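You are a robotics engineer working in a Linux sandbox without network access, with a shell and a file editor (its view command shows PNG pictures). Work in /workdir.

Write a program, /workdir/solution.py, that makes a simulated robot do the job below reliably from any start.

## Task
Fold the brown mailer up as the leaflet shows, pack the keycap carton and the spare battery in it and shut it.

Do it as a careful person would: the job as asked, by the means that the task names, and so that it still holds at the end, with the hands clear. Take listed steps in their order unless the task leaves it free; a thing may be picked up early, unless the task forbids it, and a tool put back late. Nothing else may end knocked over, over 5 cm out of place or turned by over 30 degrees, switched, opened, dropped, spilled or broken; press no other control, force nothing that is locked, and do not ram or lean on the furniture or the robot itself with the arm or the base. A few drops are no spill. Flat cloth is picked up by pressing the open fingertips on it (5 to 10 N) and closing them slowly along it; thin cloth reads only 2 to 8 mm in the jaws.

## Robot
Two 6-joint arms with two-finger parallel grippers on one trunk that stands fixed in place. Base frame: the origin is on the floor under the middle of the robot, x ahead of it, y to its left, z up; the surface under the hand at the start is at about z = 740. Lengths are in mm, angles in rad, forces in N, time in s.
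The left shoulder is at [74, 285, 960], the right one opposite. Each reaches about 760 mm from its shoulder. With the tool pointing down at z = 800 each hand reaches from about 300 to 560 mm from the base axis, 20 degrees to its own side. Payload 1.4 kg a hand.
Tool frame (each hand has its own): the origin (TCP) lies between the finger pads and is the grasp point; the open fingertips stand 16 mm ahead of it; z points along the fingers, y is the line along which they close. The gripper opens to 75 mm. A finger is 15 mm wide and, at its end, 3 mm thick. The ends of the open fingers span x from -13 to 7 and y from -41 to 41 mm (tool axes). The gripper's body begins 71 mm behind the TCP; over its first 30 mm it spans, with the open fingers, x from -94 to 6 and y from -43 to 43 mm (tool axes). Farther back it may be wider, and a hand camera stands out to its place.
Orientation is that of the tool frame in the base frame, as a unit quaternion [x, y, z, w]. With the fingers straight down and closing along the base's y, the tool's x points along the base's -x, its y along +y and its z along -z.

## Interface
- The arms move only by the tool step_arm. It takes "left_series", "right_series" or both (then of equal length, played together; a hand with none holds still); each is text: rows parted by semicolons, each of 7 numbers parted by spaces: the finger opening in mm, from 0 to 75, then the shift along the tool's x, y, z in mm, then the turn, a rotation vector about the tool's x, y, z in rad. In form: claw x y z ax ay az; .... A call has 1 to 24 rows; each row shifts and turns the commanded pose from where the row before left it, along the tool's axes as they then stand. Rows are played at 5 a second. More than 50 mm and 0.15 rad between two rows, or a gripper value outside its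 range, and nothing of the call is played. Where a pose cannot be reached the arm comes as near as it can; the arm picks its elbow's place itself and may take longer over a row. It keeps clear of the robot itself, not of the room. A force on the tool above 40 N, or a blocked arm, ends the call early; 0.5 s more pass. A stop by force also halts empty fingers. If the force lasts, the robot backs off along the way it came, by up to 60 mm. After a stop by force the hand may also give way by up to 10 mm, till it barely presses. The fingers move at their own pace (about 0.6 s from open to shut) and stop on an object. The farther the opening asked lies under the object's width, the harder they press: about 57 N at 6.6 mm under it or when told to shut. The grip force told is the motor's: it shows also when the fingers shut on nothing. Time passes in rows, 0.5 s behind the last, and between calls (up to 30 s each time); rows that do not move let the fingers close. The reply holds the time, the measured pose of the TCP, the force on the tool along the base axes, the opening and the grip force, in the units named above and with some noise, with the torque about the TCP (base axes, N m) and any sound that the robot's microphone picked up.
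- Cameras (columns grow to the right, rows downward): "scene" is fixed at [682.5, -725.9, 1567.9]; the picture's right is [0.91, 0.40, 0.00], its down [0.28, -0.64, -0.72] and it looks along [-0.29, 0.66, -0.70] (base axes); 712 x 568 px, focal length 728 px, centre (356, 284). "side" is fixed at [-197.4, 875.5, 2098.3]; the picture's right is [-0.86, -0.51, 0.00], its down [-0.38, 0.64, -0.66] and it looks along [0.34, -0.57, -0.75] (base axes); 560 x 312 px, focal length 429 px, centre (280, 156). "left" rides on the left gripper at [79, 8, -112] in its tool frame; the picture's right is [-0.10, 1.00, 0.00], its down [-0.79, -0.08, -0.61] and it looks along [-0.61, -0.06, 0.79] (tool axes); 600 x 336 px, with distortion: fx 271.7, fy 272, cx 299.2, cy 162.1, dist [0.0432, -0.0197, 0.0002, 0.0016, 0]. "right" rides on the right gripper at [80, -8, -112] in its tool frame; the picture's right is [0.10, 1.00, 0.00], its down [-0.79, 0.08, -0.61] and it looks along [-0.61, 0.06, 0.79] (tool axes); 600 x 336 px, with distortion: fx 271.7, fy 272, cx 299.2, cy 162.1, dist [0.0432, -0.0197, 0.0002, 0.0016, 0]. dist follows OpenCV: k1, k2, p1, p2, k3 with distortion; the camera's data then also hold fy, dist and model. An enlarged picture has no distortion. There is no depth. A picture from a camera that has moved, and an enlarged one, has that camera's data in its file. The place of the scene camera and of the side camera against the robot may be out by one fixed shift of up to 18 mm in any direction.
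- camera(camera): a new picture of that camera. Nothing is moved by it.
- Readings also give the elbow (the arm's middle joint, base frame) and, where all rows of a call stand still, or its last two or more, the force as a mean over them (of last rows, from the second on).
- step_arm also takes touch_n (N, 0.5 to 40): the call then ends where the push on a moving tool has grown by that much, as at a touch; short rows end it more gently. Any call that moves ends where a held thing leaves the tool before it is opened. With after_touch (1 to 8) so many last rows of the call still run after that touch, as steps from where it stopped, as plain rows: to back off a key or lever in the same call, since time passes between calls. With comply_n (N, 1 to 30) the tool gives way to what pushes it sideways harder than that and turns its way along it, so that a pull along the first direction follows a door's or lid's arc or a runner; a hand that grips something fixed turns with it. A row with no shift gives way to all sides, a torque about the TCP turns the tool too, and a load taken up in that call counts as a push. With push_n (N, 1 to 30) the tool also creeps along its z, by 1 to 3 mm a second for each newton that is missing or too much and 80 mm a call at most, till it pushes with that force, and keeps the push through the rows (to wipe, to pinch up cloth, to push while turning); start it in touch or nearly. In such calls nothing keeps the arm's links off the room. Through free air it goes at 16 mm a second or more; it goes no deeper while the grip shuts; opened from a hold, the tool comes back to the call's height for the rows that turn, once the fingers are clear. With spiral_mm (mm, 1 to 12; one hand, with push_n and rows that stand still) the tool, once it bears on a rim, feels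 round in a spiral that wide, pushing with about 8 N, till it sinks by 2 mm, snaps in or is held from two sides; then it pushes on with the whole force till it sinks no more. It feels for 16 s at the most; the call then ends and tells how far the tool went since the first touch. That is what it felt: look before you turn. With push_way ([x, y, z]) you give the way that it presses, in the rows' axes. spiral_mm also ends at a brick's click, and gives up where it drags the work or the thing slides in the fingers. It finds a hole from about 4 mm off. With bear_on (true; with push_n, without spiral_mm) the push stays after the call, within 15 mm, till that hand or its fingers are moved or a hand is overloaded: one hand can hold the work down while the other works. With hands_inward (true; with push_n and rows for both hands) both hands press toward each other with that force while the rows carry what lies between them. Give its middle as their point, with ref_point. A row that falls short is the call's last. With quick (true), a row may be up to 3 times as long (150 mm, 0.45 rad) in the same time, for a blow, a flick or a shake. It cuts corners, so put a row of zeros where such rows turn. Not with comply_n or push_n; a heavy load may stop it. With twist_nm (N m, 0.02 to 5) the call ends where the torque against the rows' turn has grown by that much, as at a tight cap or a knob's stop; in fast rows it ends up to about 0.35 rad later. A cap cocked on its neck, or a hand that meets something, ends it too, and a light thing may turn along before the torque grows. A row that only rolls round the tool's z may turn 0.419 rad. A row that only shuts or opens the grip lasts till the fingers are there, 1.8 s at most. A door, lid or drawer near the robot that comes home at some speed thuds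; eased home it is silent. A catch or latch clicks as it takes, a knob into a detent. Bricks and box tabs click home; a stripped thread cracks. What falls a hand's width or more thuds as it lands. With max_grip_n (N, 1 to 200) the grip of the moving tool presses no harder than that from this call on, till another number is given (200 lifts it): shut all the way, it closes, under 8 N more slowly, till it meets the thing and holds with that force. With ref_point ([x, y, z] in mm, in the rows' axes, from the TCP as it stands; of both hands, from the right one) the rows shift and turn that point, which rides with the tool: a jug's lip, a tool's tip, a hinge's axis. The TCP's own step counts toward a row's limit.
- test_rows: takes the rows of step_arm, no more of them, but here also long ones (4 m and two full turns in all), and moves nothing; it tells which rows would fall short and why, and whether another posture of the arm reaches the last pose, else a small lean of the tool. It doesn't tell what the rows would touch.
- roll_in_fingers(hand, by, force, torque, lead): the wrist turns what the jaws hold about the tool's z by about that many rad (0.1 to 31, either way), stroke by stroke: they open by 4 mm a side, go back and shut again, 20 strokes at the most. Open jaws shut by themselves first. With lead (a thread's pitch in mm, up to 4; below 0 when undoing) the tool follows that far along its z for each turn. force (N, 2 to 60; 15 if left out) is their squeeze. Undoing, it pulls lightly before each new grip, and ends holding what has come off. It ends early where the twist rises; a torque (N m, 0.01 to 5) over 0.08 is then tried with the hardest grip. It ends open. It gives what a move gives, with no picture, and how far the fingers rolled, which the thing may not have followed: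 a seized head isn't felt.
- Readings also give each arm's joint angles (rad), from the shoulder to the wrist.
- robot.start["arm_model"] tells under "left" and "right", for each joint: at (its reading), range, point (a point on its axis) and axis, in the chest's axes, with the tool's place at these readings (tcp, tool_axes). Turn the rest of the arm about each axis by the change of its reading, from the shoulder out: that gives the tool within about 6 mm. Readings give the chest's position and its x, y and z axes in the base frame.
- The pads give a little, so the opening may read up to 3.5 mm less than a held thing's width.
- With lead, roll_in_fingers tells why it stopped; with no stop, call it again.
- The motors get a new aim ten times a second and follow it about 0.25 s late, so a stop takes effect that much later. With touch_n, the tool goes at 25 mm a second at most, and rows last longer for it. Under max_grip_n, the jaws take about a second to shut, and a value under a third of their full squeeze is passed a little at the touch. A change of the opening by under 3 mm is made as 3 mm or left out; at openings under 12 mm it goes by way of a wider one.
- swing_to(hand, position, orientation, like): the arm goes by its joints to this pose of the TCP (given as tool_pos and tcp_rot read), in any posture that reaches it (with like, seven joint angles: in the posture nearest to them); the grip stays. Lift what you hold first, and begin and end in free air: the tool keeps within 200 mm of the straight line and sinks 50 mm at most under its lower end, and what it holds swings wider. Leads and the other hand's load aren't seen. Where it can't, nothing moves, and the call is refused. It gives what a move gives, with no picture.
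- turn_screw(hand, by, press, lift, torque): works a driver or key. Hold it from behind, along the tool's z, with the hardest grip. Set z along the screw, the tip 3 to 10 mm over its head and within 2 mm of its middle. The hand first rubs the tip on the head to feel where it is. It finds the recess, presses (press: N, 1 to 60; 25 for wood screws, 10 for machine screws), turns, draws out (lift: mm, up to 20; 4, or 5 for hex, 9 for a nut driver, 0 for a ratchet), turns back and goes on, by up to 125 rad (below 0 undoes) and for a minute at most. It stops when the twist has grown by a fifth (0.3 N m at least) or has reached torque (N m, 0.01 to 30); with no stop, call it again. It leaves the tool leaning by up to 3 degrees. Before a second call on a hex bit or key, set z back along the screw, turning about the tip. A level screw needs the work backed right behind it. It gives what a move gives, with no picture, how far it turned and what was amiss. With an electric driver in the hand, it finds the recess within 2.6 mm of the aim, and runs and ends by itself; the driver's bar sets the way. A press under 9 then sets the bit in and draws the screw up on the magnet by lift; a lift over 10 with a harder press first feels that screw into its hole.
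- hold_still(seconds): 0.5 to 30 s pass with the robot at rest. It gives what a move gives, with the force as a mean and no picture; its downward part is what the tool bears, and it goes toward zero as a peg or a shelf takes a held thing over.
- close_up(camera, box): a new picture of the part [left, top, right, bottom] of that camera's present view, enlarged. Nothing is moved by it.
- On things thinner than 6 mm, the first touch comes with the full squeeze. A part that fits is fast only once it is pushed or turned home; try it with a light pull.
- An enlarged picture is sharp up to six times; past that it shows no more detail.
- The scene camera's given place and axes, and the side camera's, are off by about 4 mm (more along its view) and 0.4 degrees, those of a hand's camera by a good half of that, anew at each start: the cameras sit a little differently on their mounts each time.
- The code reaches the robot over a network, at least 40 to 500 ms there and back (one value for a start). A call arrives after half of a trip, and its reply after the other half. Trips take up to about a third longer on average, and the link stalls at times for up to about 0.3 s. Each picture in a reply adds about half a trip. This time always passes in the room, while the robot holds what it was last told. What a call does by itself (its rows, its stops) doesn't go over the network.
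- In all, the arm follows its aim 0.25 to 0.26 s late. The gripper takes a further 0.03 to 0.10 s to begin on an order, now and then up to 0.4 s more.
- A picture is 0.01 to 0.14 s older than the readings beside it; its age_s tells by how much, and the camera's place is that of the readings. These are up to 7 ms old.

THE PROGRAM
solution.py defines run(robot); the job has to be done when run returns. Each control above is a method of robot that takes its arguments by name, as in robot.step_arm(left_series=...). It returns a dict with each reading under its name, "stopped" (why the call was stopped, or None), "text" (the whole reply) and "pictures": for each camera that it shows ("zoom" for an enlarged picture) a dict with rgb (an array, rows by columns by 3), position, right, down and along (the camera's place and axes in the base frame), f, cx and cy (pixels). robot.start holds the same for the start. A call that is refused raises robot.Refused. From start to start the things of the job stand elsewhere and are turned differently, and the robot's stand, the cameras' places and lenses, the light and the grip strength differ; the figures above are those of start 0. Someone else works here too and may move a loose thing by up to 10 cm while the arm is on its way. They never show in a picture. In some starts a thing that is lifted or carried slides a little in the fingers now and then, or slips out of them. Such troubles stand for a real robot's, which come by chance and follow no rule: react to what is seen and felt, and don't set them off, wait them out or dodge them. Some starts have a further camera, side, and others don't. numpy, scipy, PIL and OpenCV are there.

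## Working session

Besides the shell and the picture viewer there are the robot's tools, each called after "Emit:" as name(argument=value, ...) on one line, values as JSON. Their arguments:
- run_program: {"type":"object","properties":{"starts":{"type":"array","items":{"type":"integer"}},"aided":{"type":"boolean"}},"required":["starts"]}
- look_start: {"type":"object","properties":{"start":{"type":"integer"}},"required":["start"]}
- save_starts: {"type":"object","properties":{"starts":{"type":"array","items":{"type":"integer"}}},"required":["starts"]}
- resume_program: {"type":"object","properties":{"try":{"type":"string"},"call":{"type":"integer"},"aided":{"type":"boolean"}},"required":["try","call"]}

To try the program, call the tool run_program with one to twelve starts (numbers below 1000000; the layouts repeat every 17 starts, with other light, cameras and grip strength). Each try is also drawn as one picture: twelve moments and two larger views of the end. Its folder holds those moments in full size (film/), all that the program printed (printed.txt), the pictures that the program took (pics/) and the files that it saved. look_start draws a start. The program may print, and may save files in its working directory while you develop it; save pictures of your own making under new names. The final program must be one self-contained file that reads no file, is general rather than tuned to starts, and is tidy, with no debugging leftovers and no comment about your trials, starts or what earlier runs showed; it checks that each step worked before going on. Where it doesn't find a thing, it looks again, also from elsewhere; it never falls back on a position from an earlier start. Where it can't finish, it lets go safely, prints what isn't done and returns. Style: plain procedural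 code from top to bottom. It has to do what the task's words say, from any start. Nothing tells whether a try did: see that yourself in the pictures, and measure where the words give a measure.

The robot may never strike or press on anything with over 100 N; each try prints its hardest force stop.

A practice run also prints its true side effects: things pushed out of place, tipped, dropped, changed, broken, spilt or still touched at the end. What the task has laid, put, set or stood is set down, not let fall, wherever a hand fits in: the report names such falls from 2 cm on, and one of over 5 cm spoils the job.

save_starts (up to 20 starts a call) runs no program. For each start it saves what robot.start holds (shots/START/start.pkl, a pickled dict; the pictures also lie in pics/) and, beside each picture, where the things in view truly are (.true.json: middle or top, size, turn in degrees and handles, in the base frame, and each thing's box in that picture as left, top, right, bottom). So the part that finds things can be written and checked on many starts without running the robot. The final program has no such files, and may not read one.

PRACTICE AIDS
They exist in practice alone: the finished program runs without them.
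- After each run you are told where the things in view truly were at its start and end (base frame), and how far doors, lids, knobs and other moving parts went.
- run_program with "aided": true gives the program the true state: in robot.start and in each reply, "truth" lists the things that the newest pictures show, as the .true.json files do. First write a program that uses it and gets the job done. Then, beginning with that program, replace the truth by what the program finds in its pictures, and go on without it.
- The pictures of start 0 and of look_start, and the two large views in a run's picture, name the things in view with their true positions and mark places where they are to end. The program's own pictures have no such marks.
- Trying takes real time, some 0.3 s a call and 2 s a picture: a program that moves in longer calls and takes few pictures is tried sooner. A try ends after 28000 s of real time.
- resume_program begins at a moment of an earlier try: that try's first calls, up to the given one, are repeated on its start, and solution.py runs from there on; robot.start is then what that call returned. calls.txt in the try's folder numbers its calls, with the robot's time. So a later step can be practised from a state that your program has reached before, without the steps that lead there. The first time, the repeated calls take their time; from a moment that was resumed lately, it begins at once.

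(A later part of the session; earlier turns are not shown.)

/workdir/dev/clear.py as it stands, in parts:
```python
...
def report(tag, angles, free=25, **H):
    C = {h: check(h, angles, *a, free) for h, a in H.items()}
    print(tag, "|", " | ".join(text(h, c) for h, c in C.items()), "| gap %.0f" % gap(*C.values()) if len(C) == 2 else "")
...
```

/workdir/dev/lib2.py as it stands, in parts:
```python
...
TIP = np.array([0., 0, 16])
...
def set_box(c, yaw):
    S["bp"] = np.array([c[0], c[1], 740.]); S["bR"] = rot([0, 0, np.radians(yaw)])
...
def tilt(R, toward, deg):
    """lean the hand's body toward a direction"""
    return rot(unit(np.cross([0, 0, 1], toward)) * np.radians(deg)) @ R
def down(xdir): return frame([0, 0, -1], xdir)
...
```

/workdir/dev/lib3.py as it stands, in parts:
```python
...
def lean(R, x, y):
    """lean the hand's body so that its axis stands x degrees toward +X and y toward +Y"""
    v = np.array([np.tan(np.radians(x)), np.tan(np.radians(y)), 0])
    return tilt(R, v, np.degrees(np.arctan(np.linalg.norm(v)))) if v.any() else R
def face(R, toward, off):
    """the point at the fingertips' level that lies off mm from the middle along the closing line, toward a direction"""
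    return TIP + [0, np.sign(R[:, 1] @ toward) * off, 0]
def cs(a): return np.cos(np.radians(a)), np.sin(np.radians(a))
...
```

```bash
cd /workdir; cat dev/lib2.py dev/lib3.py dev/st0.py
```

```text
KP = np.array([80., 80, 80, 10, 10, 10])
LAG = np.radians([0.3, 0.67, 0.6, 0.4, 0.43, 0.36])
TIP = np.array([0., 0, 16])
ZERO = np.zeros(3)
def qread(h): return ik(h, *pose(h), joints(h))[0]
def qtrue(h): return qread(h) + S["off"][h]
def resync(h):
    S["q"][h] = qtrue(h); S["qc"][h] = S["q"][h].copy(); S["s"][h] = np.zeros(6); S["F"][h] = ZERO; S["cmd"][h] = pose(h)
def begin2(robot, off=None):
    begin(robot)
    S["off"] = {h: np.radians(off[k]) if off else np.zeros(6) for k, h in enumerate(HANDS)}
    S["q"] = {}; S["qc"] = {}; S["s"] = {}; S["F"] = {}; S["film"] = []; S["sent"] = {}
    for h in HANDS: resync(h)
def jac(h, q, at):
    p, R, pts, axs = fk(h, q, True)
    return np.cross(axs, (p + R @ at - pts) / 1000)
def way(p, R, g=None, at=TIP, F=ZERO):
    return dict(p=S["bp"] + S["bR"] @ np.asarray(p, float), R=S["bR"] @ R, g=g, at=np.asarray(at, float), F=S["bR"] @ np.asarray(F, float))
def steps(h, ways, mm, rad=0.11):
    out = []; q = S["q"][h]; F0 = S["F"][h]; g0 = S["grip"][h]
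    for w in ways:
        p0, R0 = fk(h, q); p0 = p0 + R0 @ w["at"]; v = rotvec(w["R"] @ R0.T); g1 = g0 if w["g"] is None else w["g"]
        n = w.get("n") or int(max(1, np.ceil(np.linalg.norm(w["p"] - p0) / w.get("mm", mm) - .05), np.ceil(np.linalg.norm(v) / rad), np.ceil(np.linalg.norm(w["F"] - F0) / 4), np.ceil(abs(g1 - g0) / 25)))
        for k in range(1, n + 1):
            t = k / n; R = rot(v * t) @ R0; p = p0 + (w["p"] - p0) * t; F = F0 + (w["F"] - F0) * t
            q, e = ik(h, p - R @ w["at"], R, q)
            if e > 1 and k == n: print("UNREACHABLE", h, S["bR"].T @ (p - S["bp"]), round(e), np.round(q, 2).tolist())
            out.append((q, jac(h, q, w["at"]) @ F / KP, g1 if g1 == 0 or g1 == g0 else g0 + (g1 - g0) * t, F))
        F0 = w["F"]; g0 = g1
    return out
def run_steps(Q, **kw):
    n = max(len(s) for s in Q.values()); rows = {h: [] for h in Q}
    for k in range(n):
        new = {}
        for h, st in Q.items():
            q, dq, g, F = st[min(k, len(st) - 1)]; lim = S["arm"][h]["lim"]
            S["s"][h] = np.clip(S["s"][h] + (q + dq - S["qc"][h]) / 0.002, -1, 1)
            S["q"][h] = q; S["qc"][h] = q + dq; S["F"][h] = F
            S["sent"][h] = np.clip(q + dq + LAG * S["s"][h] - S["off"][h], lim[:, 0] + .01, lim[:, 1] - .01)
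            new[h] = (rows[h][-1] if rows[h] else S["cmd"][h], fk(h, S["sent"][h]), g)
        m = max(len(line(a, b, 48, .145)) for a, b, g in new.values())
        for h, (a, b, g) in new.items(): rows[h] += [w + (g,) for w in line(a, b, n=m)]
    ok = play(rows, **kw)
    if not ok:
        for h in Q: resync(h)
    return ok
def move(mm=30, opts={}, **ways):
    return run_steps({h: steps(h, w, mm) for h, w in ways.items()}, **opts)
def jsteps(h, q1, g=None):
    q0 = S["q"][h]; n = 1; g = S["grip"][h] if g is None else g
    while True:
        qs = [q0 + (q1 - q0) * k / n for k in range(n + 1)]; P = [fk(h, q) for q in qs]
        if all(np.linalg.norm(a[0] - b[0]) < 40 and np.linalg.norm(rotvec(a[1].T @ b[1])) < 0.125 for a, b in zip(P, P[1:])): return [(q, np.zeros(6), g, ZERO) for q in qs[1:]]
        n += 1
def seed(h, p):
    b = S["arm"][h]["pt"][0]; a = np.arctan2(p[1] - b[1], p[0] - b[0]) * S["arm"][h]["ax"][0][2]
    return np.array([a, .8, 1.5, .7, 1.57, 0])
def reach(h, w):
    return ik(h, w["p"] - w["R"] @ w["at"], w["R"], seed(h, w["p"]), 100)
def jmove(**T):
    Q = {}
    for h, w in T.items():
        q, e = reach(h, w)
        if e > 1: print("UNREACHABLE j", h, w["p"], round(e), np.round(q, 2).tolist())
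        Q[h] = jsteps(h, q, w["g"])
    return run_steps(Q)
def set_box(c, yaw):
    S["bp"] = np.array([c[0], c[1], 740.]); S["bR"] = rot([0, 0, np.radians(yaw)])
def where(h, at=TIP):
    p, R = fk(h, qtrue(h)); return S["bR"].T @ (p + R @ at - S["bp"])
def force(h, at=TIP):
    """force the tool exerts, box frame, from the joints' deflection"""
    if h not in S["sent"]: return ZERO
    q = qread(h); w = 1 / (KP * LAG)
    return S["bR"].T @ np.linalg.lstsq(jac(h, q, at) * w[:, None], KP * (S["sent"][h] - LAG * S["s"][h] - q) * w, rcond=None)[0]
SHORT = lambda n: "".join(w[0] for w in n.split()[2:]).upper()
def angles(T): return " ".join("%s=%.0f" % (SHORT(n), t["now"]) for n, t in sorted(T.items()) if "now" in t and abs(t["now"]) > 1)
def truth(tag, cams=("scene",), upd=False, half=170):
    T = {}
    for c in cams:
        if c in ("scene", "side"):
            pic = SCENE[c]
            P = S["bp"] + S["bR"] @ [0, 20, 50]; u, v = project(pic, P); H, W = pic["size"]
            s = half * pic["f"] / np.dot(P - pic["position"], pic["along"]); w = s * W / H
            u = np.clip(u, w, W - w); v = np.clip(v, s, H - s)
            r = S["robot"].close_up(camera=c, box=[float(u - w), float(v - s), float(u + w), float(v + s)]); im = r["pictures"]["zoom"]
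        else:
            r = S["robot"].camera(camera=c); im = r["pictures"][c]
        take(r); S["film"].append((tag, c, im, r.get("truth"), {h: (joints(h), pose(h), S["r"][h + "_grip_width"]) for h in HANDS}))
        for t in r.get("truth", []): T[t["name"]] = t
    b = T.get("brown mailer"); s = ""
    if b:
        s = "box %s yaw %.0f tilt %.0f" % (S["bR"].T @ (np.array(b["centre"]) - S["bp"]), b["yaw"], b["tilt"])
        if upd: set_box(np.array(b["centre"][:2]) + BIAS[:2], b["yaw"] + BIAS[2])
    save(S.get("calls", 0))
    print("[%s t=%.0f #%d]" % (tag, S["r"]["t"], S.get("calls", 0)), s, angles(T), "| L", where("left"), force("left"), "R", where("right"), force("right"))
    pickle.dump(S["film"], open("film.pkl", "wb"))
    return T
def tilt(R, toward, deg):
    """lean the hand's body toward a direction"""
    return rot(unit(np.cross([0, 0, 1], toward)) * np.radians(deg)) @ R
def down(xdir): return frame([0, 0, -1], xdir)
def hdir(deg): return np.array([np.cos(np.radians(deg)), np.sin(np.radians(deg)), 0])
UP = np.array([0, 0, 1.])
OFF0 = ([0.97,-0.68,1.08,-1.97,2.55,1.06], [-0.39,-0.53,1.06,-1.45,-0.13,1.37])
BIAS = np.array([1.5, -1.5, -.6])
class Counted:
    def __init__(s, r): s.r = r; s.start = r.start; s.Refused = r.Refused
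    def __getattr__(s, n):
        f = getattr(s.r, n)
        def g(*a, **k):
            o = f(*a, **k); S["calls"] = S.get("calls", 0) + 1; return o
        return g
def save(name):
    pickle.dump({k: v for k, v in S.items() if k not in ("robot", "film")}, open("ck_%s.pkl" % name, "wb"))
def load(robot, run, name):
    S.update(pickle.load(open(__import__("glob").glob("/workdir/runs/%03d_*" % run)[0] + "/ck_%s.pkl" % name, "rb"))); S["robot"] = Counted(robot); S["film"] = []
    print("resumed", name, [np.linalg.norm(np.array(robot.start[h + "_tool_pos"]) - pose(h)[0]).round(1) for h in HANDS]); take(robot.start)
def lean(R, x, y):
    """lean the hand's body so that its axis stands x degrees toward +X and y toward +Y"""
    v = np.array([np.tan(np.radians(x)), np.tan(np.radians(y)), 0])
    return tilt(R, v, np.degrees(np.arctan(np.linalg.norm(v)))) if v.any() else R
def face(R, toward, off):
    """the point at the fingertips' level that lies off mm from the middle along the closing line, toward a direction"""
    return TIP + [0, np.sign(R[:, 1] @ toward) * off, 0]
def cs(a): return np.cos(np.radians(a)), np.sin(np.radians(a))
def wait(s): take(S["robot"].hold_still(seconds=s))
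def can(h, w):
    p0, R0 = pose(h); q, e = reach(h, w); p, R = fk(h, q); d = R0.T @ (p - p0); v = rotvec(R0.T @ R)
    t = S["robot"].test_rows(**{h + "_series": "%.1f %.2f %.2f %.2f %.4f %.4f %.4f" % (w["g"], *d, *v)})["text"]
    return t
SCENE = {'scene': {'position': [682.5, -725.9, 1567.9], 'right': [0.9147, 0.4042, 0.0], 'down': [0.2816, -0.6373, -0.7174], 'along': [-0.29, 0.6561, -0.6967], 'f': 728.1, 'cx': 356.0, 'cy': 284.0, 'size': (568, 712)}, 'side': {'position': [-197.4, 875.5, 2098.3], 'right': [-0.8611, -0.5085, 0.0], 'down': [-0.3807, 0.6446, -0.663], 'along': [0.3371, -0.5709, -0.7486], 'f': 428.6, 'cx': 280.0, 'cy': 156.0, 'size': (312, 560)}}
ARM0 = {'arm_model': {'left': {'at': [0.82624, 0.40527, 0.0, 1.44199, 1.28631, 1.57725, 0.8224], 'range': [[-2.58309, 3.01942], [-1.53589, 2.05949], [0.0, 0.0], [0.03491, 3.05433], [-1.53589, 1.53589], [0.03491, 3.10669], [-2.05949, 2.05949]], 'point': [[60.0, 300.0, -40.9], [73.5, 285.3, 0.0], [73.5, 285.3, 0.0], [144.1, 208.7, 242.6], [314.9, 23.4, 233.5], [342.1, -6.1, 159.8], [315.7, 22.9, 124.2]], 'axis': [[0.0, 0.0, -1.0], [0.7354, 0.6776, 0.0], [0.0, 0.0, 0.0], [0.7354, 0.6776, 0.0], [0.7354, 0.6776, 0.0], [0.6776, -0.7354, 0.0082], [-0.0103, 0.0017, 0.9999]], 'slides': [False, False, False, False, False, False, False], 'tcp': [273.0, 22.8, -7.2], 'tool_axes': [[-0.9999, 0.0039, -0.0103], [0.0039, 1.0, -0.0016], [0.0103, -0.0017, -0.9999]]}, 'right': {'at': [-0.85312, 0.39776, 0.0, 1.45543, 1.28037, 1.58232, -0.8498], 'range': [[-2.58309, 3.01942], [-1.53589, 2.05949], [0.0, 0.0], [0.03491, 3.05433], [-1.53589, 1.53589], [0.03491, 3.10669], [-2.05949, 2.05949]], 'point': [[60.0, -300.0, -40.9], [73.2, -315.0, 0.0], [73.2, -315.0, 0.0], [140.4, -392.1, 243.4], [306.2, -581.9, 232.7], [332.5, -612.1, 159.1],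 [306.4, -582.8, 123.5]], 'axis': [[0.0, 0.0, 1.0], [0.7533, 0.6577, 0.0], [0.0, 0.0, 0.0], [0.7533, 0.6577, 0.0], [0.7533, 0.6577, 0.0], [-0.6577, 0.7533, -0.008], [-0.0034, -0.0135, -0.9999]], 'slides': [False, False, False, False, False, False, False], 'tcp': [262.0, -584.5, -7.4], 'tool_axes': [[-1.0, 0.0033, 0.0033], [0.0032, 0.9999, -0.0135], [-0.0034, -0.0135, -0.9999]]}}, 'chest position': [0.1, -0.0, 960.1]}
```

```bash
cd /workdir; cat dev/steps.py; cat dev/e17.py; cat dev/box.py; cat dev/clear.py; cat dev/off.py
```

```text
X_, Y_ = np.eye(3)[:2]
def hold(h, p, R, f=15, above=50):
    p = np.array(p, float)
    return way(p + above * UP, R, 0), [way(p + 10 * UP, R), dict(way(p, R), mm=5), way(p, R, F=-f * UP)], [way(p, R), way(p + 12 * UP, R)]
def edge_lift(E, n, R, g, f=6):
    at = face(R, n, g / 2); T = lambda d, z, f=0, fz=0: way(E + n * d + UP * z, R, g, at, -n * f + UP * fz)
    return T(5, 35), [T(5, 6), dict(T(5, -1), mm=4), dict(T(-1, -1), mm=4), dict(T(-2, -1, f), n=3), dict(T(-2, -1, f, -7), n=3), dict(T(-2, -1, f, 0), n=3), dict(T(-3, 9, f, 2), n=5)]
def arc(hinge, out, R, g, at):
    def A(a, along, r, fr=0, ft=0, dz=0, R=R, mm=8):
        c, s = cs(a); u = out * c + UP * s; t = UP * c - out * s
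        return dict(way(np.array(hinge, float) + along + u * r + UP * dz, R, g, at, t * ft - u * fr), mm=mm)
    return A
def front_lift():
    RL = tilt(down([-.3, -1, 0]), [-1, .3, 0], 35); h0, h1, h2 = hold("left", [10, 25, 2], RL)
    R = lean(down(X_), 0, -4); a0, a1 = edge_lift(np.array([42, -114.7, 0]), -Y_, R, 62, 6.5)
    jmove(left=h0, right=a0); move(left=h1)
    A = arc([42, -54, 0], -Y_, R, 62, face(R, -Y_, 31))
    for k in range(2):
        move(right=a1); truth("front 9", ("right",))
        move(right=[A(22, 0, 58, 6.5, 3, -1, mm=2)]); truth("front 22", ("right",))
        move(right=[A(35, 0, 58, 6, 3.5, -2, mm=2), A(50, 0, 58, 5, 3.5, -3, mm=3)]); truth("front 50", ("right",))
        move(right=[A(35, 0, 60, 2, 1, -3), A(20, 0, 62, 0, 0, -2), A(15, 0, 70)]); truth("front rest", ("right",))
    move(left=h2, right=[A(40, 0, 90, mm=20)])
def back_wall():
    n = np.array([.335, .942, 0]); e = np.array([.942, -.335, 0])
    RL = lean(down(-X_), -20, -26); h0, h1, h2 = hold("left", [-8, -18, 2], RL)
    R = tilt(tilt(down(e), e, 5), n, 4); a0, a1 = edge_lift(np.array([92, 208.4, 0]), n, R, 62)
    move(left=[h0] + h1, right=[way([130, 0, 70], R), a0])
    A = arc([0, 54, 0], Y_, R, 62, face(R, n, 31))
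    move(right=a1 + [A(a, 91 * X_, 151, 5, 1.5, -2, mm=5) for a in (10, 25, 38)]); truth("back peak", ("right",))
    move(right=[A(22, 91 * X_, 153, 1, .5, -2), A(15, 94 * X_, 162), A(15, 105 * X_, 180), A(20, 110 * X_, 180)])
    truth("back lifted", ("right",))
    R0 = tilt(down(e), e, 35); R1 = lean(down(X_), 35, 0); R2 = lean(down(X_), 35, 22)
    A = arc([0, 54, 0], Y_, R0, 0, face(R0, -Y_, 2.5))
    move(right=[A(20, 110 * X_, 180, mm=20), A(8, 105 * X_, 170, dz=-16, mm=15), A(8, 85 * X_, 160, dz=-16), A(8, 83 * X_, 158, 4, 0, -16), A(25, 83 * X_, 156, 4, 1.5, -16, mm=6), A(45, 83 * X_, 154, 3, 1.5, -16), A(60, 83 * X_, 152, 2, 1.5, -16, mm=12),
                A(75, 83 * X_, 135, 1, 1.5, R=R1, mm=12), A(90, 83 * X_, 130, 1, 1.5, R=R2, mm=12), A(105, 80 * X_, 115, 1, 1.7, R=R2, mm=12), A(115, 70 * X_, 85, 1, 2.3, R=R2, mm=12), A(122, 62 * X_, 55, 1, 3.5, R=R2, mm=12), A(145, 62 * X_, 55, 0, 11, R=R2)])
    truth("back pressed", ("right",))
    wait(4)
    for w in [A(125, 62 * X_, 55, 0, 2, R=R2), A(95, 62 * X_, 55, R=R2), A(60, 62 * X_, 55, R=R2, mm=15), A(60, 170 * X_, 60, R=R2, mm=40)]:
        move(right=[w]); truth("release", ("right",))
    move(left=h2 + [way([-30, -40, 30], RL), way([-150, -60, 50], lean(down(-X_), -25, 0))], right=[way([190, 70, 55], R1), way([190, -15, 55], lean(down(X_), 25, 0))])
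def drag(c, yaw, pts=([-170, -15, 2], [170, -15, 2]), f=5):
    Rs = [lean(down(-X_), -25, 0), lean(down(X_), 25, 0)]
    W = lambda dz, F=(ZERO, ZERO): [way(np.array(p) + dz * UP, R, 0, F=Fk) for p, R, Fk in zip(pts, Rs, F)]
    P = [W(40), W(10), [dict(w, mm=5) for w in W(0)], W(0, (-f * UP, -f * UP))]
    c0 = S["bp"][:2].copy(); y0 = np.degrees(np.arctan2(S["bR"][1, 0], S["bR"][0, 0])); N = 8
    move(left=[p[0] for p in P], right=[p[1] for p in P]); P = P[-1:]
    for k in range(1, N + 1):
        set_box(c0 + (np.array(c) - c0) * k / N, y0 + (yaw - y0) * k / N); w = W(0)
        for i in (0, 1): w[i]["F"] = unit(w[i]["p"] - P[-1][i]["p"]) * .4 * (f + .5) - f * UP; w[i]["n"] = 1
        P.append(w)
    P += [W(0, (-f * UP, -f * UP)), W(0), W(50)]
    move(left=[p[0] for p in P[1:]], right=[p[1] for p in P[1:]])
def front_wall():
    RL = lean(down(-X_), -35, 0); h0, h1, h2 = hold("left", [-35, -10, 2], RL, above=40)
    R = lean(down(X_), 30, -4); a0, a1 = edge_lift(np.array([58, -114.7, 0]), -Y_, R, 44)
    move(left=[way([-120, -10, 50], RL), h0] + h1, right=[way([120, -100, 45], R, 44), a0])
    A = arc([58, -54, 0], -Y_, R, 44, face(R, -Y_, 22))
    move(right=a1 + [A(20, 0, 58, 6, 3, -1, mm=2), A(35, 0, 58, 5, 3.5, -2, mm=3), A(50, 0, 59, 4, 3.5, -5, mm=4)])
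    truth("front 50", ("right",))
    move(right=[A(70, 0, 60, 2, 3.5, -12, mm=5), A(92, 0, 60, 0, 4, -15, mm=5)])
    truth("front 92", ("right",))
    move(right=[A(60, 0, 62, 0, 1, -10), A(40, 0, 66, 0, 0, -5), A(50, 0, 100, mm=15)])
    truth("front lifted", ("right",))
    RL = lean(down(-X_), -35, -5); h0, h1, h3 = hold("left", [-35, 18, 2], RL)
    R = lean(down(X_), 35, -5); A = arc([60, -54, 0], -Y_, R, 0, face(R, Y_, 2.5))
    move(left=h2 + h1, right=[A(50, 0, 100, mm=20), A(35, 0, 80, dz=-20, mm=15)])
    move(right=[A(45, 0, 66, 1, 1, -20), A(70, 0, 66, 1, 3.5, -18), A(95, 0, 50, 0, 4), A(120, 0, 52, 0, 4), A(145, 0, 54, 0, 11)])
    truth("front pressed", ("right",))
    move(right=[A(125, 0, 54, 0, 2), A(95, 0, 54), A(60, 0, 54), A(60, 0, 90, mm=15)])
    truth("front rest", ("right", "scene"), upd=True)
def run(robot):
    begin2(Counted(robot), OFF0); set_box([358.5, -97.5], -88.6)
    RL = tilt(down([-.3, -1, 0]), [-.7, .7, 0], 35); PL = np.array([10, 25, 2.]); h0, h1, h2 = hold("left", PL, RL)
    K = lambda f: way(PL, RL, F=[0, -f, -16])
    def trial(l0, g, f, top=17):
        R = lean(down(X_), 0, l0); at = face(R, -Y_, g / 2)
        a0, a1 = edge_lift(np.array([42, -114.7, 0]), -Y_, R, g, f); A = arc([42, -54, 0], -Y_, R, g, at)
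        move(right=[a0] + a1[:3]); move(left=[dict(K(f - 4), n=3)], right=a1[3:]); out = []
        for a in range(11, top + 1, 3):
            move(right=[A(a, 0, 58, f, 3.5, -1, mm=2)]); p = where("right", at); F = force("right", at)
            out.append("%d:r%.1f z%.1f(%.1f,%.1f,%.1f)" % (a, np.hypot(p[1] + 54, p[2]), p[2], *F))
            if F[1] < f / 2: break
        print(l0, g, f, " ".join(out))
        move(left=[K(0)], right=[A(12, 0, 62), A(12, 0, 72), a0]); truth("rest", ("right",))
    R = lean(down(X_), 0, -4)
    jmove(left=h0, right=way([42, -124, 30], R, 62, face(R, -Y_, 31))); move(left=h1)
    trial(-4, 62, 6.5, 41); trial(-4, 62, 10, 41)
def mirrored(half): return half + [(-x, y) for x, y in half[::-1]]
def panels():
    """name: (parent, point on the crease, direction from the crease outward, outline)"""
    P = {"base": (None, None, None, mirrored([(86, -54), (88.3, -54), (88.3, 54), (86, 54)])),
         "front": ("base", (0, -54), (0, -1), mirrored([(0.1, -103.6), (5.5, -105), (9.3, -109), (10.8, -114.7), (85, -114.7), (85, -54)])),
         "back": ("base", (0, 54), (0, 1), mirrored([(85, 54), (85, 115)])),
         "lid": ("back", (0, 115), (0, 1), mirrored([(76.7, 115), (76.7, 220)])),
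         "tuck": ("lid", (0, 220), (0, 1), mirrored([(73, 220), (73, 252), (71.3, 261), (66.5, 268.5), (59, 273.5), (50, 275.3)]))}
    for s, k in ((1, "R"), (-1, "L")):
        side = lambda pts: [(s * x, y) for x, y in pts][::s]
        ear = [(85, 57), (131.8, 57), (135, 60.4), (135, 97), (109.8, 111.4), (85, 112.9)]
        P["fear" + k] = ("front", (s * 85, 0), (s, 0), side([(x, -y) for x, y in ear[::-1]]))
        P["bear" + k] = ("back", (s * 85, 0), (s, 0), side(ear))
        P["wing" + k] = ("lid", (s * 76.7, 0), (s, 0), side([(76.7, 118), (86, 119.5), (94, 123.5), (102, 130), (129, 162.3), (129, 195.2), (76.7, 213.8)]))
        P["outer" + k] = ("base", (s * 88.3, 0), (s, 0), side([(88.3, -55.4), (149.3, -55.4), (149.3, 55.4), (88.3, 55.4)]))
        P["top" + k] = ("outer" + k, (s * 149.3, 0), (s, 0), side([(149.3, -51.6), (156.1, -51.6), (156.1, 51.6), (149.3, 51.6)]))
        P["inner" + k] = ("top" + k, (s * 156.1, 0), (s, 0), side([(156.1, -51.4), (215.3, -48.4), (215.3, -38), (218, -36), (218, -21), (215.3, -19), (215.3, 19), (218, 21), (218, 36), (215.3, 38), (215.3, 48.4), (156.1, 51.4)]))
    return P
PANELS = panels()
def folded(angle):
    """each panel's turn and shift in the box frame; flat points lie at z = 1.5"""
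    T = {"base": (np.eye(3), np.zeros(3))}
    for n, (parent, at, out, _) in PANELS.items():
        if parent:
            Q = rot(np.radians(angle.get(n, 0)) * np.array([out[1], -out[0], 0.])); a = np.array([*at, 1.5]); R, t = T[parent]
            T[n] = (R @ Q, R @ (a - Q @ a) + t)
    return T
import cv2, itertools
from functools import lru_cache
from scipy.spatial import cKDTree
def grid(a, b, s=5): return np.linspace(a, b, max(2, int(abs(b - a) / s) + 1))
@lru_cache(None)
def hand_pts(h, g):
    P = []
    for b in grid(0, 87, 4):
        t = min(24, 2.5 + .167 * b if b < 27 else 7 + .4 * (b - 27))
        for x in grid(max(-94, -6 - .93 * b - max(0, b - 47) * .4), 6.5, 6):
            for y in (g / 2, g / 2 + t): P += [(x, y, 16 - b), (x, -y, 16 - b)]
    for x in grid(-94, 6, 8):
        for y in grid(-43, 43, 8): P += [(x, y, -71), (x, y, -101)]
    for z in grid(-101, -195, 10):
        for a in grid(0, 6.1, .35): P.append((-44.5 + 33 * np.cos(a), 33 * np.sin(a), z))
    c = np.array([79, 8 if h == "left" else -8, -112.]); al = np.array([-.61, 0, .79]); dn = np.array([-.79, 0, -.61])
    for a in (-13, 0, 13):
        for b in (-13, 0, 13):
            for d in (-28, -14, 0): P.append(c + a * dn + [0, b, 0] + d * al)
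    for t in grid(0, 1, .08):
        for y in (-6, 6): P.append(np.array([-10, y, -115]) * (1 - t) + (c - 20 * al + [0, y, 0]) * t)
    return np.array(P, float)
def cyl(a, b, r):
    R = frame(b - a, [.3, .5, .1]); t = np.linspace(0, 2 * np.pi, 16, endpoint=False); ring = r * (np.outer(np.cos(t), R[:, 0]) + np.outer(np.sin(t), R[:, 1]))
    return np.vstack([a + (b - a) * s + ring for s in grid(0, 1, 12 / np.linalg.norm(b - a))] + [a + ring / 2, b + ring / 2])
def arm_pts(h, q, g):
    p, R, pts, axs = fk(h, q, True); P = hand_pts(h, g); w = p + R @ [-44.5, 0, -166]; d = unit(pts[4] - w)
    A = [P @ R.T + p, cyl(w - 40 * d, w + 90 * d, 33), cyl(pts[3] - 35 * axs[3], pts[3] + 35 * axs[3], 33), cyl(pts[3], w + 30 * d, 30), cyl(pts[3], pts[2], 42)]
    X = np.vstack(A); back = np.r_[16 - P[:, 2], np.full(len(X) - len(P), 300)]
    return X, back
FLAT = {}
for n, (_, _, _, o) in PANELS.items():
    o = np.array(o, "f4"); lo, hi = o.min(0), o.max(0)
    FLAT[n] = np.array([(x, y, 1.5) for x in grid(lo[0], hi[0], 3) for y in grid(lo[1], hi[1], 3) if cv2.pointPolygonTest(o, (float(x), float(y)), True) > -.5])
_T = {}
def scene_tree(angles):
    key = repr(angles)
    if key not in _T:
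        P = []; N = []
        for angle in angles if isinstance(angles, list) else [angles]:
            T = folded(angle)
            for n in PANELS:
                if abs(T[n][0][2, 2] - 1) + abs(T[n][1][2]) > .01: P.append(FLAT[n] @ T[n][0].T + T[n][1]); N += [n] * len(P[-1])
        _T[key] = (cKDTree(np.vstack(P)) if P else None, np.array(N))
    return _T[key]
def check(h, angles, p, R, g, at, free=25):
    q, e = reach(h, way(p, R, g, at)); lim = S["arm"][h]["lim"]; Xw, back = arm_pts(h, q, g); X = (Xw - S["bp"]) @ S["bR"]
    tree, N = scene_tree(angles); near = {}
    if tree:
        d, i = tree.query(X[back > free], distance_upper_bound=40); ok = np.isfinite(d)
        for n in set(N[i[ok]]): near[n] = d[ok][N[i[ok]] == n].min() - 1.5
    low = Xw[Xw[:, 2] < 915]
    return dict(e=e, q=q, lim=np.minimum(q - lim[:, 0], lim[:, 1] - q).min(), z=X[back > 80, 2].min(), near=near, xmin=low[:, 0].min() if len(low) else 999, X=X)
def text(h, c): return "%s e%.0f lim%.2f q3=%.2f z%.0f x%.0f " % (h[0], c["e"], c["lim"], c["q"][2], c["z"], c["xmin"]) + " ".join("%s:%.0f" % (n, v) for n, v in sorted(c["near"].items(), key=lambda t: t[1]) if v < 16)
def gap(a, b): return cKDTree(a["X"]).query(b["X"], distance_upper_bound=150)[0].min()
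def report(tag, angles, free=25, **H):
    C = {h: check(h, angles, *a, free) for h, a in H.items()}
    print(tag, "|", " | ".join(text(h, c) for h, c in C.items()), "| gap %.0f" % gap(*C.values()) if len(C) == 2 else "")
def search(tag, h, angles, p, g, toward, off, rolls, lx, ly, other=None, free=25, top=5, maxlean=45):
    out = []
    for r, x, y in itertools.product(rolls, lx, ly):
        R = lean(down(hdir(r)), x, y)
        if -R[2, 2] < np.cos(np.radians(maxlean)): continue
        c = check(h, angles, p, R, g, face(R, toward, off), free); gp = gap(c, other) if other else 150
        sc = min([40, *c["near"].values(), c["z"] - 10, c["xmin"] - 170, c["lim"] * 100, 40 - 10 * c["e"], gp - 20])
        out.append((sc, r, x, y, text(h, c) + (" gap%.0f" % gp if other else "")))
    print(tag)
    for o in sorted(out, key=lambda o: -o[0])[:top]: print("   %.0f roll %d lean %d %d : %s" % o)
for f in ('lib0','lib2','lib3','st0','box','clear'): exec(open('/workdir/dev/%s.py'%f).read())
load_arms(ARM0)
```

View /workdir/start0/pics/000_scene.png

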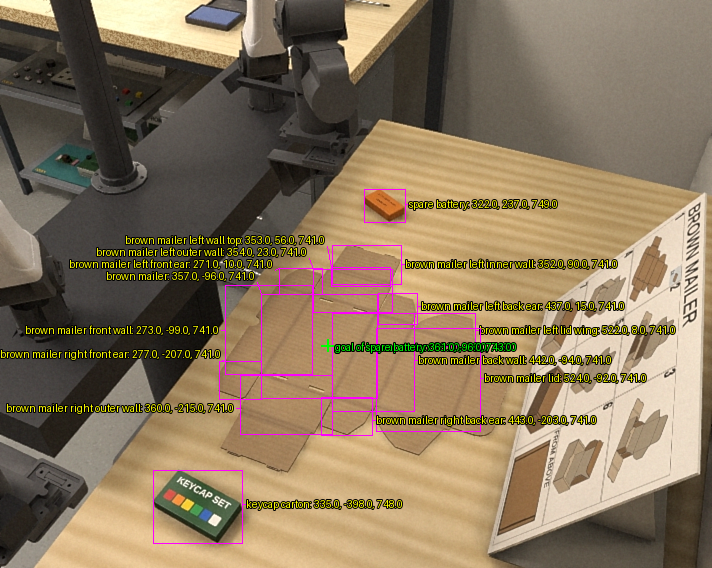

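```bash
cd /workdir; ls tools pics dev/var; ls runs | tail -35; cat dev/show.py; cat dev/t1.py dev/t2.py dev/vis0.py
```

```text
dev/var:
0

pics:
blank.png
c.png
g.png
leaflet.png
m0.png
m1.png
top.png
v.png

tools:
geo.py
rect.py
002_start16
003_start10
004_start0
005_start0
006_start0
007_start0
008_start6
009_start0
010_start0
011_start0
012_start0
013_start0
014_start0
015_start0
016_start0
017_start0
018_start0
019_start0
020_start0
021_start0
022_start0
023_start0
024_start0
025_start0
026_start0
027_start0
028_start0
029_start0
030_start0
import pickle,cv2,numpy as np,sys,glob
d=sorted(glob.glob('/workdir/runs/*'))[-1] if len(sys.argv)<2 or sys.argv[1]=='-' else glob.glob('/workdir/runs/%03d_*'%int(sys.argv[1]))[0]
F=pickle.load(open(d+'/film.pkl','rb'))
sel=[F[i] for i in eval(sys.argv[2])] if len(sys.argv)>2 else F
n=len(sel); cols=1 if n==1 else 2 if n<=4 else 3 if n<=9 else 4; W=min(712,1500//cols); H=int(W*.8)
ims=[]
for f in sel:
    im=f[2]['rgb'][:,:,::-1]; s=min(W/im.shape[1],H/im.shape[0]); im=cv2.resize(im,None,fx=s,fy=s,interpolation=cv2.INTER_AREA)
    c=np.zeros((H,W,3),'u1'); c[:im.shape[0],:im.shape[1]]=im[:H,:W]; cv2.putText(c,f[0],(5,20),0,.6,(0,255,0),2); ims.append(c)
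while len(ims)%cols: ims.append(ims[0]*0)
cv2.imwrite('/workdir/pics/v.png',np.vstack([np.hstack(ims[i:i+cols]) for i in range(0,len(ims),cols)]))
print(d,len(F))
exec(open('/workdir/dev/off.py').read())
set_box([358.5, -97.5], -88.6)
RL = tilt(down([-.3, -1, 0]), [-.7, .7, 0], 35);R = lean(down([1,0,0]), 0, -4)
for a in (0,40):
    c,s=cs(a); report('a',{'front':a},left=([10,25,3],RL,0,TIP),right=([42,-54-58*c,58*s],R,62,face(R,[0,-1,0],31)))
exec(open('/workdir/dev/off.py').read())
a=S['arm']['left']; p,R,pts,axs=fk('left',np.array([0,1.2,1.2,0,1.57,0]),True); print(np.degrees(a['lim'])); print(p,R.round(2)); print(pts); print(axs.round(2).tolist())
F=pickle.load(open('/workdir/runs/024_start0/film.pkl','rb'))
ims=[]
for f in (F[2],F[4]):
    pic={k:(np.array(v) if not isinstance(v,str) else v) for k,v in f[2].items()}; im=pic['rgb'][:,:,::-1].copy()
    q=f[4]['right'][0]+np.radians(OFF0[1]); p,R,pts,axs=fk('right',q,True)
    for i,c in ((3,(0,0,255)),(4,(0,255,0)),(5,(255,0,0))):
        for t in range(-100,101,20):
            u=project(pic,pts[i]+axs[i]*t); cv2.circle(im,tuple(int(x) for x in u),5 if t==0 else 3 if t>0 else 1,c,-1)
    ims.append(im)
cv2.imwrite('/workdir/pics/v.png',np.hstack(ims))
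import cv2
from scipy.ndimage import map_coordinates
HALF = [(0,-103.6),(5.5,-105),(9.3,-109),(10.8,-114.7),(86,-114.7),(86,-112.9),(109.8,-111.4),(135,-97),(135,-60.4),(131.8,-57),(131.8,-55.4),
        (150.3,-55.4),(150.5,-51.6),(215.3,-48.4),(215.3,-38),(218,-36),(218,-21),(215.3,-19),(215.3,19),(218,21),(218,36),(215.3,38),(215.3,48.4),(150.5,51.6),(150.3,55.4),
        (131.8,55.4),(131.8,57),(135,60.4),(135,97),(109.8,111.4),(86,112.9),(86,116),(78,116),(78,118),(86,119.5),(94,123.5),(102,130),(110,138.5),(120,150.5),(129,162.3),(129,195.2),(78.2,213.3),(77.8,220.3),
        (73,220.3),(73,252),(71.3,261),(66.5,268.5),(59,273.5),(50,275.3),(0,275.3)]
OUT = np.array(HALF + [(-x, y) for x, y in HALF[-2:0:-1]], float)
def outline_samples(step=5):
    P, N = [], []
    for a, b in zip(OUT, np.roll(OUT, -1, 0)):
        L = np.linalg.norm(b - a)
        if L < 6: continue
        n = max(1, int(L / step)); t = (b - a) / L
        for k in range(n): P.append([*(a + (b - a) * (k + .5) / n), 3]); N.append([t[1], -t[0], 0])
    return np.array(P), np.array(N)
def lookup(img, uv):
    sh = uv.shape[:-1]; m = uv.reshape(1, -1, 2).astype("f4")
    if m.shape[1] > 30000: 
        k = (-m.shape[1]) % 1000; m = np.concatenate([m, m[:, :k]], 1).reshape(-1, 1000, 2)
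    o = cv2.remap(img, m[..., 0] - .5, m[..., 1] - .5, cv2.INTER_LINEAR, borderMode=cv2.BORDER_REPLICATE)
    return o.reshape(-1, *img.shape[2:])[:int(np.prod(sh))].reshape(*sh, *img.shape[2:])
```

View /workdir/pics/leaflet.png

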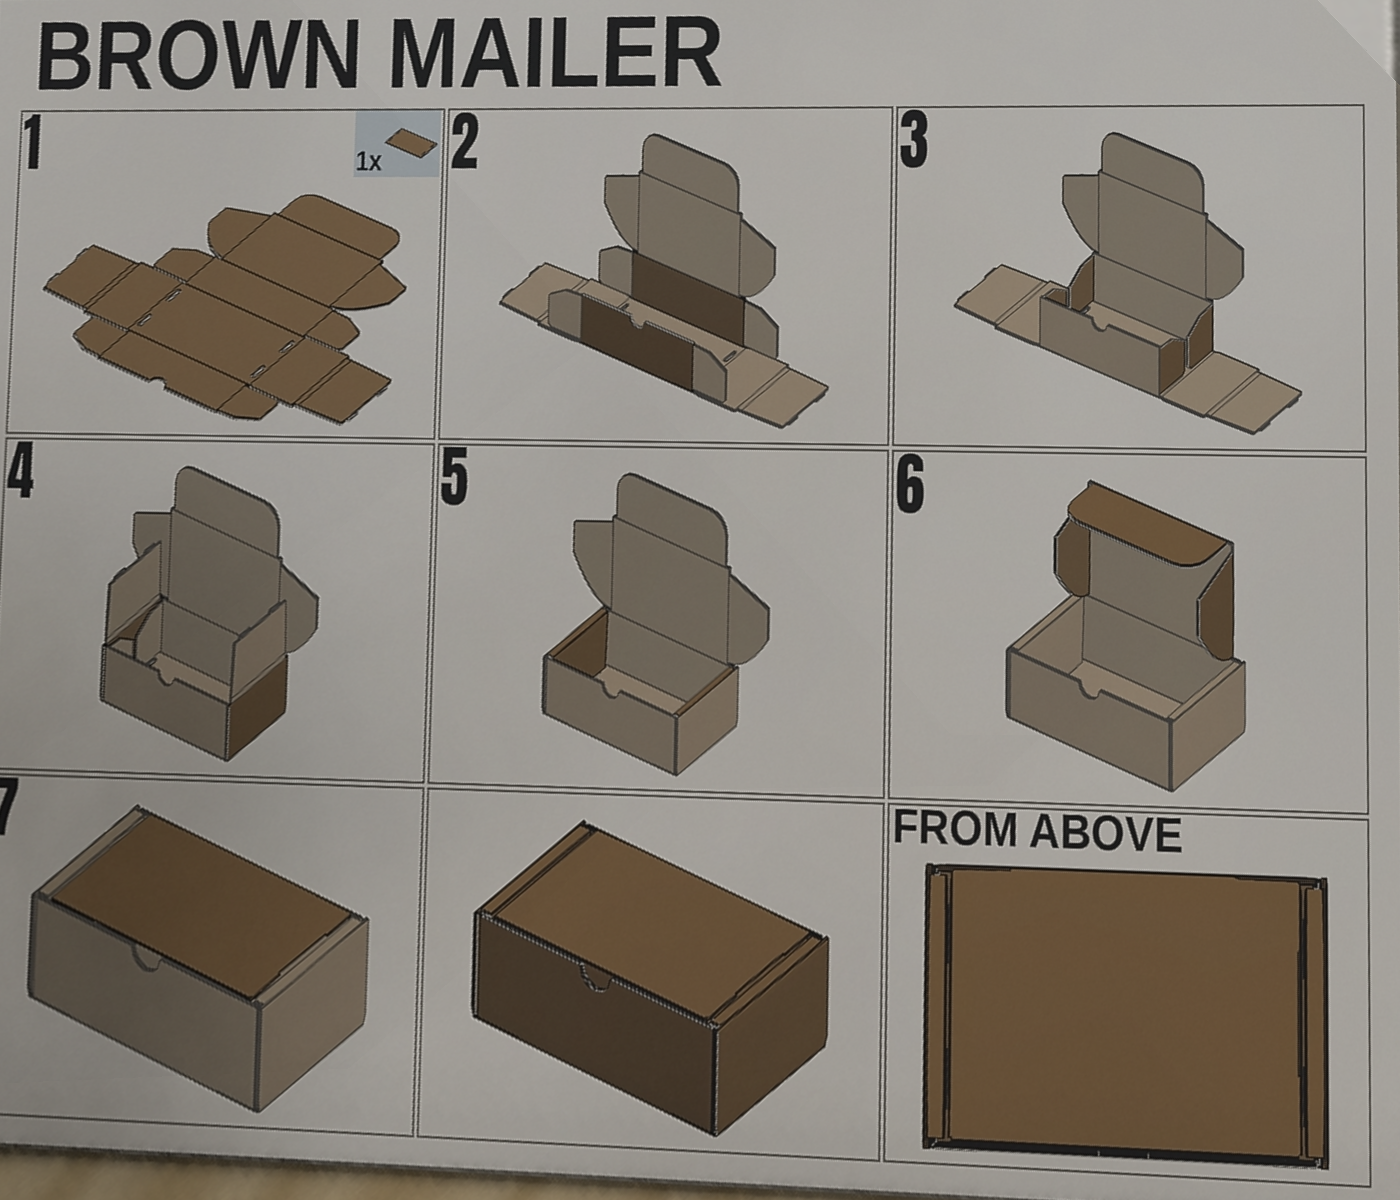

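```bash
cd /workdir; ls runs/025_start0 runs/025_start0/film; cat runs/025_start0/printed.txt | cut -c1-220; cat runs/029_start0/printed.txt | cut -c1-220
```

```text
runs/025_start0:
calls.txt
film
film.pkl
film.png
pics
printed.txt
solution.py

runs/025_start0/film:
00_44s.png
01_52s.png
02_58s.png
03_66s.png
04_75s.png
05_99s.png
06_106s.png
07_114s.png
08_121s.png
09_142s.png
10_150s.png
11_150s.png
resumed back2 [np.float64(0.0), np.float64(1.1)]
[first t=47] box [-0.5 -1.5  1. ] yaw -89 tilt 0 BW=86 LBE=-1 RBE=-1 RLW=2 TF=-1 | L [  7.3 -17.4   4.7] [  0.6   1.2 -17.9] R [63.5 83.9 47.1] [-0.3 -0.2  0. ]
[first t=52] box [-0.5 -1.5  1. ] yaw -89 tilt 0 BW=86 LBE=-1 RBE=-1 RLW=2 TF=-1 | L [  7.3 -17.4   4.7] [  0.6   1.2 -17.9] R [63.8 84.3 47.2] [-0.4 -0.2 -0.2]
[push 5 1 t=56] box [-0.5 -1.5  1. ] yaw -89 tilt 0 BW=135 LBE=-1 L=-10 RBE=-1 RLW=1 | L [  7.3 -17.4   4.7] [  0.6   1.2 -17.9] R [62.6 17.9 38.8] [-0.5 -3.7 -4.5]
[rest t=58] box [-0.5 -1.5  1. ] yaw -89 tilt 0 BW=86 LBE=-1 RBE=-1 RLW=2 TF=-1 | L [  7.3 -17.4   4.7] [  0.6   1.3 -18.1] R [63.4 84.  46.8] [-0.3 -0.1 -0.1]
[rest t=63] box [-0.5 -1.5  1. ] yaw -89 tilt 0 BW=86 LBE=-1 RBE=-1 RLW=2 TF=-1 | L [  7.3 -17.4   4.7] [  0.6   1.3 -18.1] R [63.4 84.4 46.9] [-0.3 -0.2 -0.2]
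[push 8 1 t=68] box [-0.6 -2.5  1. ] yaw -89 tilt 0 BW=137 LBE=-4 L=-13 RBE=-4 RLW=1 | L [  7.3 -17.4   4.7] [  0.6   1.3 -18.1] R [63.3 16.  36.9] [-1.  -5.1 -8.3]
[rest t=70] box [-0.6 -2.5  1. ] yaw -89 tilt 0 BW=86 RLW=2 TF=-1 | L [  7.3 -17.4   4.7] [  0.6   1.3 -18.1] R [62.9 83.8 47.7] [-0.3 -0.  -0.5]
[rest t=75] box [-0.6 -2.5  1. ] yaw -89 tilt 0 BW=86 RLW=2 TF=-1 | L [  7.3 -17.4   4.7] [  0.6   1.3 -18.1] R [63.  84.2 47.8] [-0.3 -0.  -0.7]
[push 8 20 t=99] box [-0.6 -2.5  1. ] yaw -89 tilt 0 BW=137 LBE=-5 L=-13 RBE=-5 RLW=1 | L [  7.2 -17.5   4.6] [  0.6   1.3 -18.3] R [64.4 15.1 37.2] [-1.6 -4.8 -9.5]
[rest t=102] box [-0.6 -2.5  1. ] yaw -89 tilt 0 BW=86 LBE=-1 RBE=-1 RLW=2 TF=-1 | L [  7.1 -17.5   4.7] [  0.7   1.5 -18.5] R [63.5 83.7 46.2] [-0.2 -0.1 -0. ]
[rest t=106] box [-0.6 -2.5  1. ] yaw -89 tilt 0 BW=86 LBE=-1 RBE=-1 RLW=2 TF=-1 | L [  7.1 -17.5   4.7] [  0.7   1.5 -18.5] R [63.6 84.1 46.3] [-0.2 -0.3 -0.2]
[push 12 1 t=111] box [-0.6 -2.5  1. ] yaw -89 tilt 0 BW=142 LBE=-15 L=-22 RBE=-15 RLW=1 | L [  7.1 -17.5   4.7] [  0.6   1.4 -18.5] R [64.8  9.7 31.6] [ -1.5  -6.  -13. ]
[rest t=114] box [-0.6 -2.5  1. ] yaw -89 tilt 0 BW=90 LBE=-1 L=-6 RBE=-1 RLW=2 TF=-1 | L [  7.1 -17.5   4.7] [  0.6   1.4 -18.5] R [62.2 83.8 46.7] [ 0.  -0.1  0.2]
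[rest t=119] box [-0.6 -2.5  1. ] yaw -89 tilt 0 BW=90 LBE=-1 L=-6 RBE=-1 RLW=2 TF=-1 | L [  7.1 -17.5   4.7] [  0.6   1.4 -18.5] R [62.7 84.8 47.1] [-0.2 -0.2 -0.1]
[push 12 20 t=142] box [-0.6 -2.5  1. ] yaw -89 tilt 0 BW=146 LBE=-27 L=-29 RBE=-27 RLW=1 | L [  6.9 -17.7   4.6] [  0.7   1.5 -18.5] R [64.6  6.5 29.7] [ -1.   -5.8 -12. ]
[rest t=145] box [-0.6 -2.5  1. ] yaw -89 tilt 0 BW=94 LBE=-13 L=-12 RBE=-13 RLW=2 TF=-1 | L [  6.9 -17.6   4.7] [  0.6   1.5 -18.8] R [63.2 83.9 46.8] [-0.2 -0.2 -0.5]
[rest t=150] box [-0.6 -2.5  1. ] yaw -89 tilt 0 BW=94 LBE=-12 L=-12 RBE=-12 RLW=2 TF=-1 | L [  6.9 -17.6   4.7] [  0.6   1.5 -18.8] R [63.4 84.3 46.9] [-0.3 -0.2 -0.7]
[front 9 t=10 #4] box [-0.5 -0.5  1. ] yaw -88 tilt 0 FW=8 | L [ 7.7 27.3  1.1] [ -0.3  -1.  -13.9] R [ 43.  -78.8  11. ] [-0.5  5.9  2.7]
[front 22 t=13 #6] box [-0.5  0.5  1. ] yaw -87 tilt 0  | L [ 8.1 28.   1.1] [ -0.3  -1.  -14.1] R [ 23.8 -27.6  39.5] [ 0.1  0.9 -1.2]
[front 50 t=16 #8] box [-0.5  0.5  1. ] yaw -87 tilt 0  | L [ 8.1 28.   1.1] [ -0.3  -1.  -14.1] R [ 28.2 -19.1  53.6] [ 0.1 -0.2  0.1]
[front rest t=18 #10] box [-0.5  0.5  1. ] yaw -87 tilt 0  | L [ 8.1 28.   1.1] [ -0.2  -1.  -14.1] R [ 44.6 -91.6  20.8] [-0.3 -0.1  1. ]
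[front 9 t=22 #12] box [-0.5  0.5  1. ] yaw -87 tilt 0 FW=8 | L [ 8.2 28.1  1.1] [ -0.3  -1.  -14.2] R [ 41.8 -77.3  11.8] [-0.2  5.5  2.8]
[front 22 t=25 #14] box [-0.5  1.5  1. ] yaw -87 tilt 0  | L [ 8.3 28.4  1.4] [ -0.4  -1.1 -14.2] R [ 25.8 -28.1  38.3] [-0.2  0.6 -0.5]
[front 50 t=28 #16] box [-0.5  1.5  1. ] yaw -87 tilt 0  | L [ 8.3 28.4  1.4] [ -0.4  -1.1 -14.2] R [ 28.5 -18.9  53.9] [-0.1  0.1 -1.1]
[front rest t=30 #18] box [-0.5  1.5  1. ] yaw -87 tilt 0  | L [ 8.2 28.4  1.4] [ -0.4  -1.1 -14.3] R [ 44.8 -92.4  20. ] [-0.3 -0.3  1.6]
[back peak t=46 #23] box [-0.5  1.5  1. ] yaw -87 tilt 0  | L [ -9.8 -20.5   4.5] [  0.6   0.7 -17.5] R [ 83.9 101.   83.4] [-0.1 -0.   1.6]
UNREACHABLE right [105.  227.9  46.6] 15 [0.25, 1.43, 0.18, 1.54, 1.46, -1.0]
UNREACHABLE right [110.  223.1  61.6] 27 [0.25, 1.31, 0.36, 1.48, 1.46, -1.0]
[back lifted t=50 #25] box [-0.5  1.5  1. ] yaw -87 tilt 0  | L [ -9.9 -20.4   4.5] [  0.6   0.7 -17.5] R [104.5 187.6  61.5] [-0.3 -1.2  2.1]
[back pressed t=63 #29] box [-0.5  1.5  1. ] yaw -87 tilt 0  | L [-10.  -20.2   4.5] [  0.6   0.7 -17.8] R [ 78.  -38.6  13.7] [0.3 0.5 1.3]
[release t=69 #32] box [-0.5  1.5  1. ] yaw -87 tilt 0  | L [-10.1 -20.1   4.5] [  0.6   0.6 -17.7] R [66.6 12.3 41.7] [-0.5 -0.3 -0.7]
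[release t=70 #34] box [-0.5  1.5  1. ] yaw -87 tilt 0  | L [-10.1 -20.1   4.5] [  0.6   0.6 -17.7] R [63.6 52.1 53.6] [-0.5  0.  -0.4]
[release t=72 #36] box [-0.5  1.5  1. ] yaw -87 tilt 0  | L [-10.1 -20.1   4.5] [  0.6   0.6 -17.7] R [64.1 84.6 47.4] [-0.5 -0.3 -0.8]
[release t=73 #38] box [-0.5  1.5  1. ] yaw -87 tilt 0  | L [-10.  -20.1   4.5] [  0.6   0.7 -18. ] R [171.3  86.1  52.1] [-0.3 -0.4 -0. ]
[back rest t=76 #40] box [0.5 1.5 1. ] yaw -87 tilt 0  | L [-154.5  -60.9   47.8] [-0.6 -0.3  1.6] R [188.8 -20.2  54.6] [-0.2  0.1 -0.8]
```

```bash
cd /workdir; cat > dev/t1.py <<'E'
exec(open('/workdir/dev/off.py').read())
set_box([358.5, -97.5], -88.6)
for RL,PL in ((tilt(down([-.3, -1, 0]), [-1, .3, 0], 35),[10,25,3]),(tilt(down([-.3, -1, 0]), [-1, .3, 0], 35),[-10,35,3]),(lean(down([-1,0,0]),-30,0),[-30,35,3])):
  for a,l in ((0,-4),(40,-4),(30,15),(0,-15)):
    R = lean(down([1,0,0]), 0, l)
    c,s=cs(a); report('a%d l%d'%(a,l),{'front':a},left=(PL,RL,0,TIP),right=([42,-54-58*c,58*s],R,62,face(R,[0,-1,0],31)))
E
python3 dev/t1.py
```

```text
a0 l-4 | l e0 lim0.93 q3=1.13 z50 x302  | r e0 lim0.76 q3=2.30 z81 x215  | gap 29
a40 l-4 | l e0 lim0.93 q3=1.13 z50 x302  | r e0 lim0.84 q3=2.22 z118 x229  | gap 30
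a30 l15 | l e0 lim0.93 q3=1.13 z50 x302  | r e0 lim0.73 q3=1.95 z87 x248  | gap 7
a0 l-15 | l e0 lim0.93 q3=1.13 z50 x302  | r e0 lim0.61 q3=2.45 z74 x179  | gap 27
a0 l-4 | l e0 lim0.91 q3=1.16 z50 x311  | r e0 lim0.76 q3=2.30 z81 x215  | gap 47
a40 l-4 | l e0 lim0.91 q3=1.16 z50 x311  | r e0 lim0.84 q3=2.22 z118 x229  | gap 50
a30 l15 | l e0 lim0.91 q3=1.16 z50 x311  | r e0 lim0.73 q3=1.95 z87 x248  | gap 23
a0 l-15 | l e0 lim0.91 q3=1.16 z50 x311  | r e0 lim0.61 q3=2.45 z74 x179  | gap 49
a0 l-4 | l e0 lim1.17 q3=1.55 z62 x341  | r e0 lim0.76 q3=2.30 z81 x215  | gap 18
a40 l-4 | l e0 lim1.17 q3=1.55 z62 x341  | r e0 lim0.84 q3=2.22 z118 x229  | gap 10
a30 l15 | l e0 lim1.17 q3=1.55 z62 x341  | r e0 lim0.73 q3=1.95 z87 x248  | gap 2
a0 l-15 | l e0 lim1.17 q3=1.55 z62 x341  | r e0 lim0.61 q3=2.45 z74 x179  | gap 40
```

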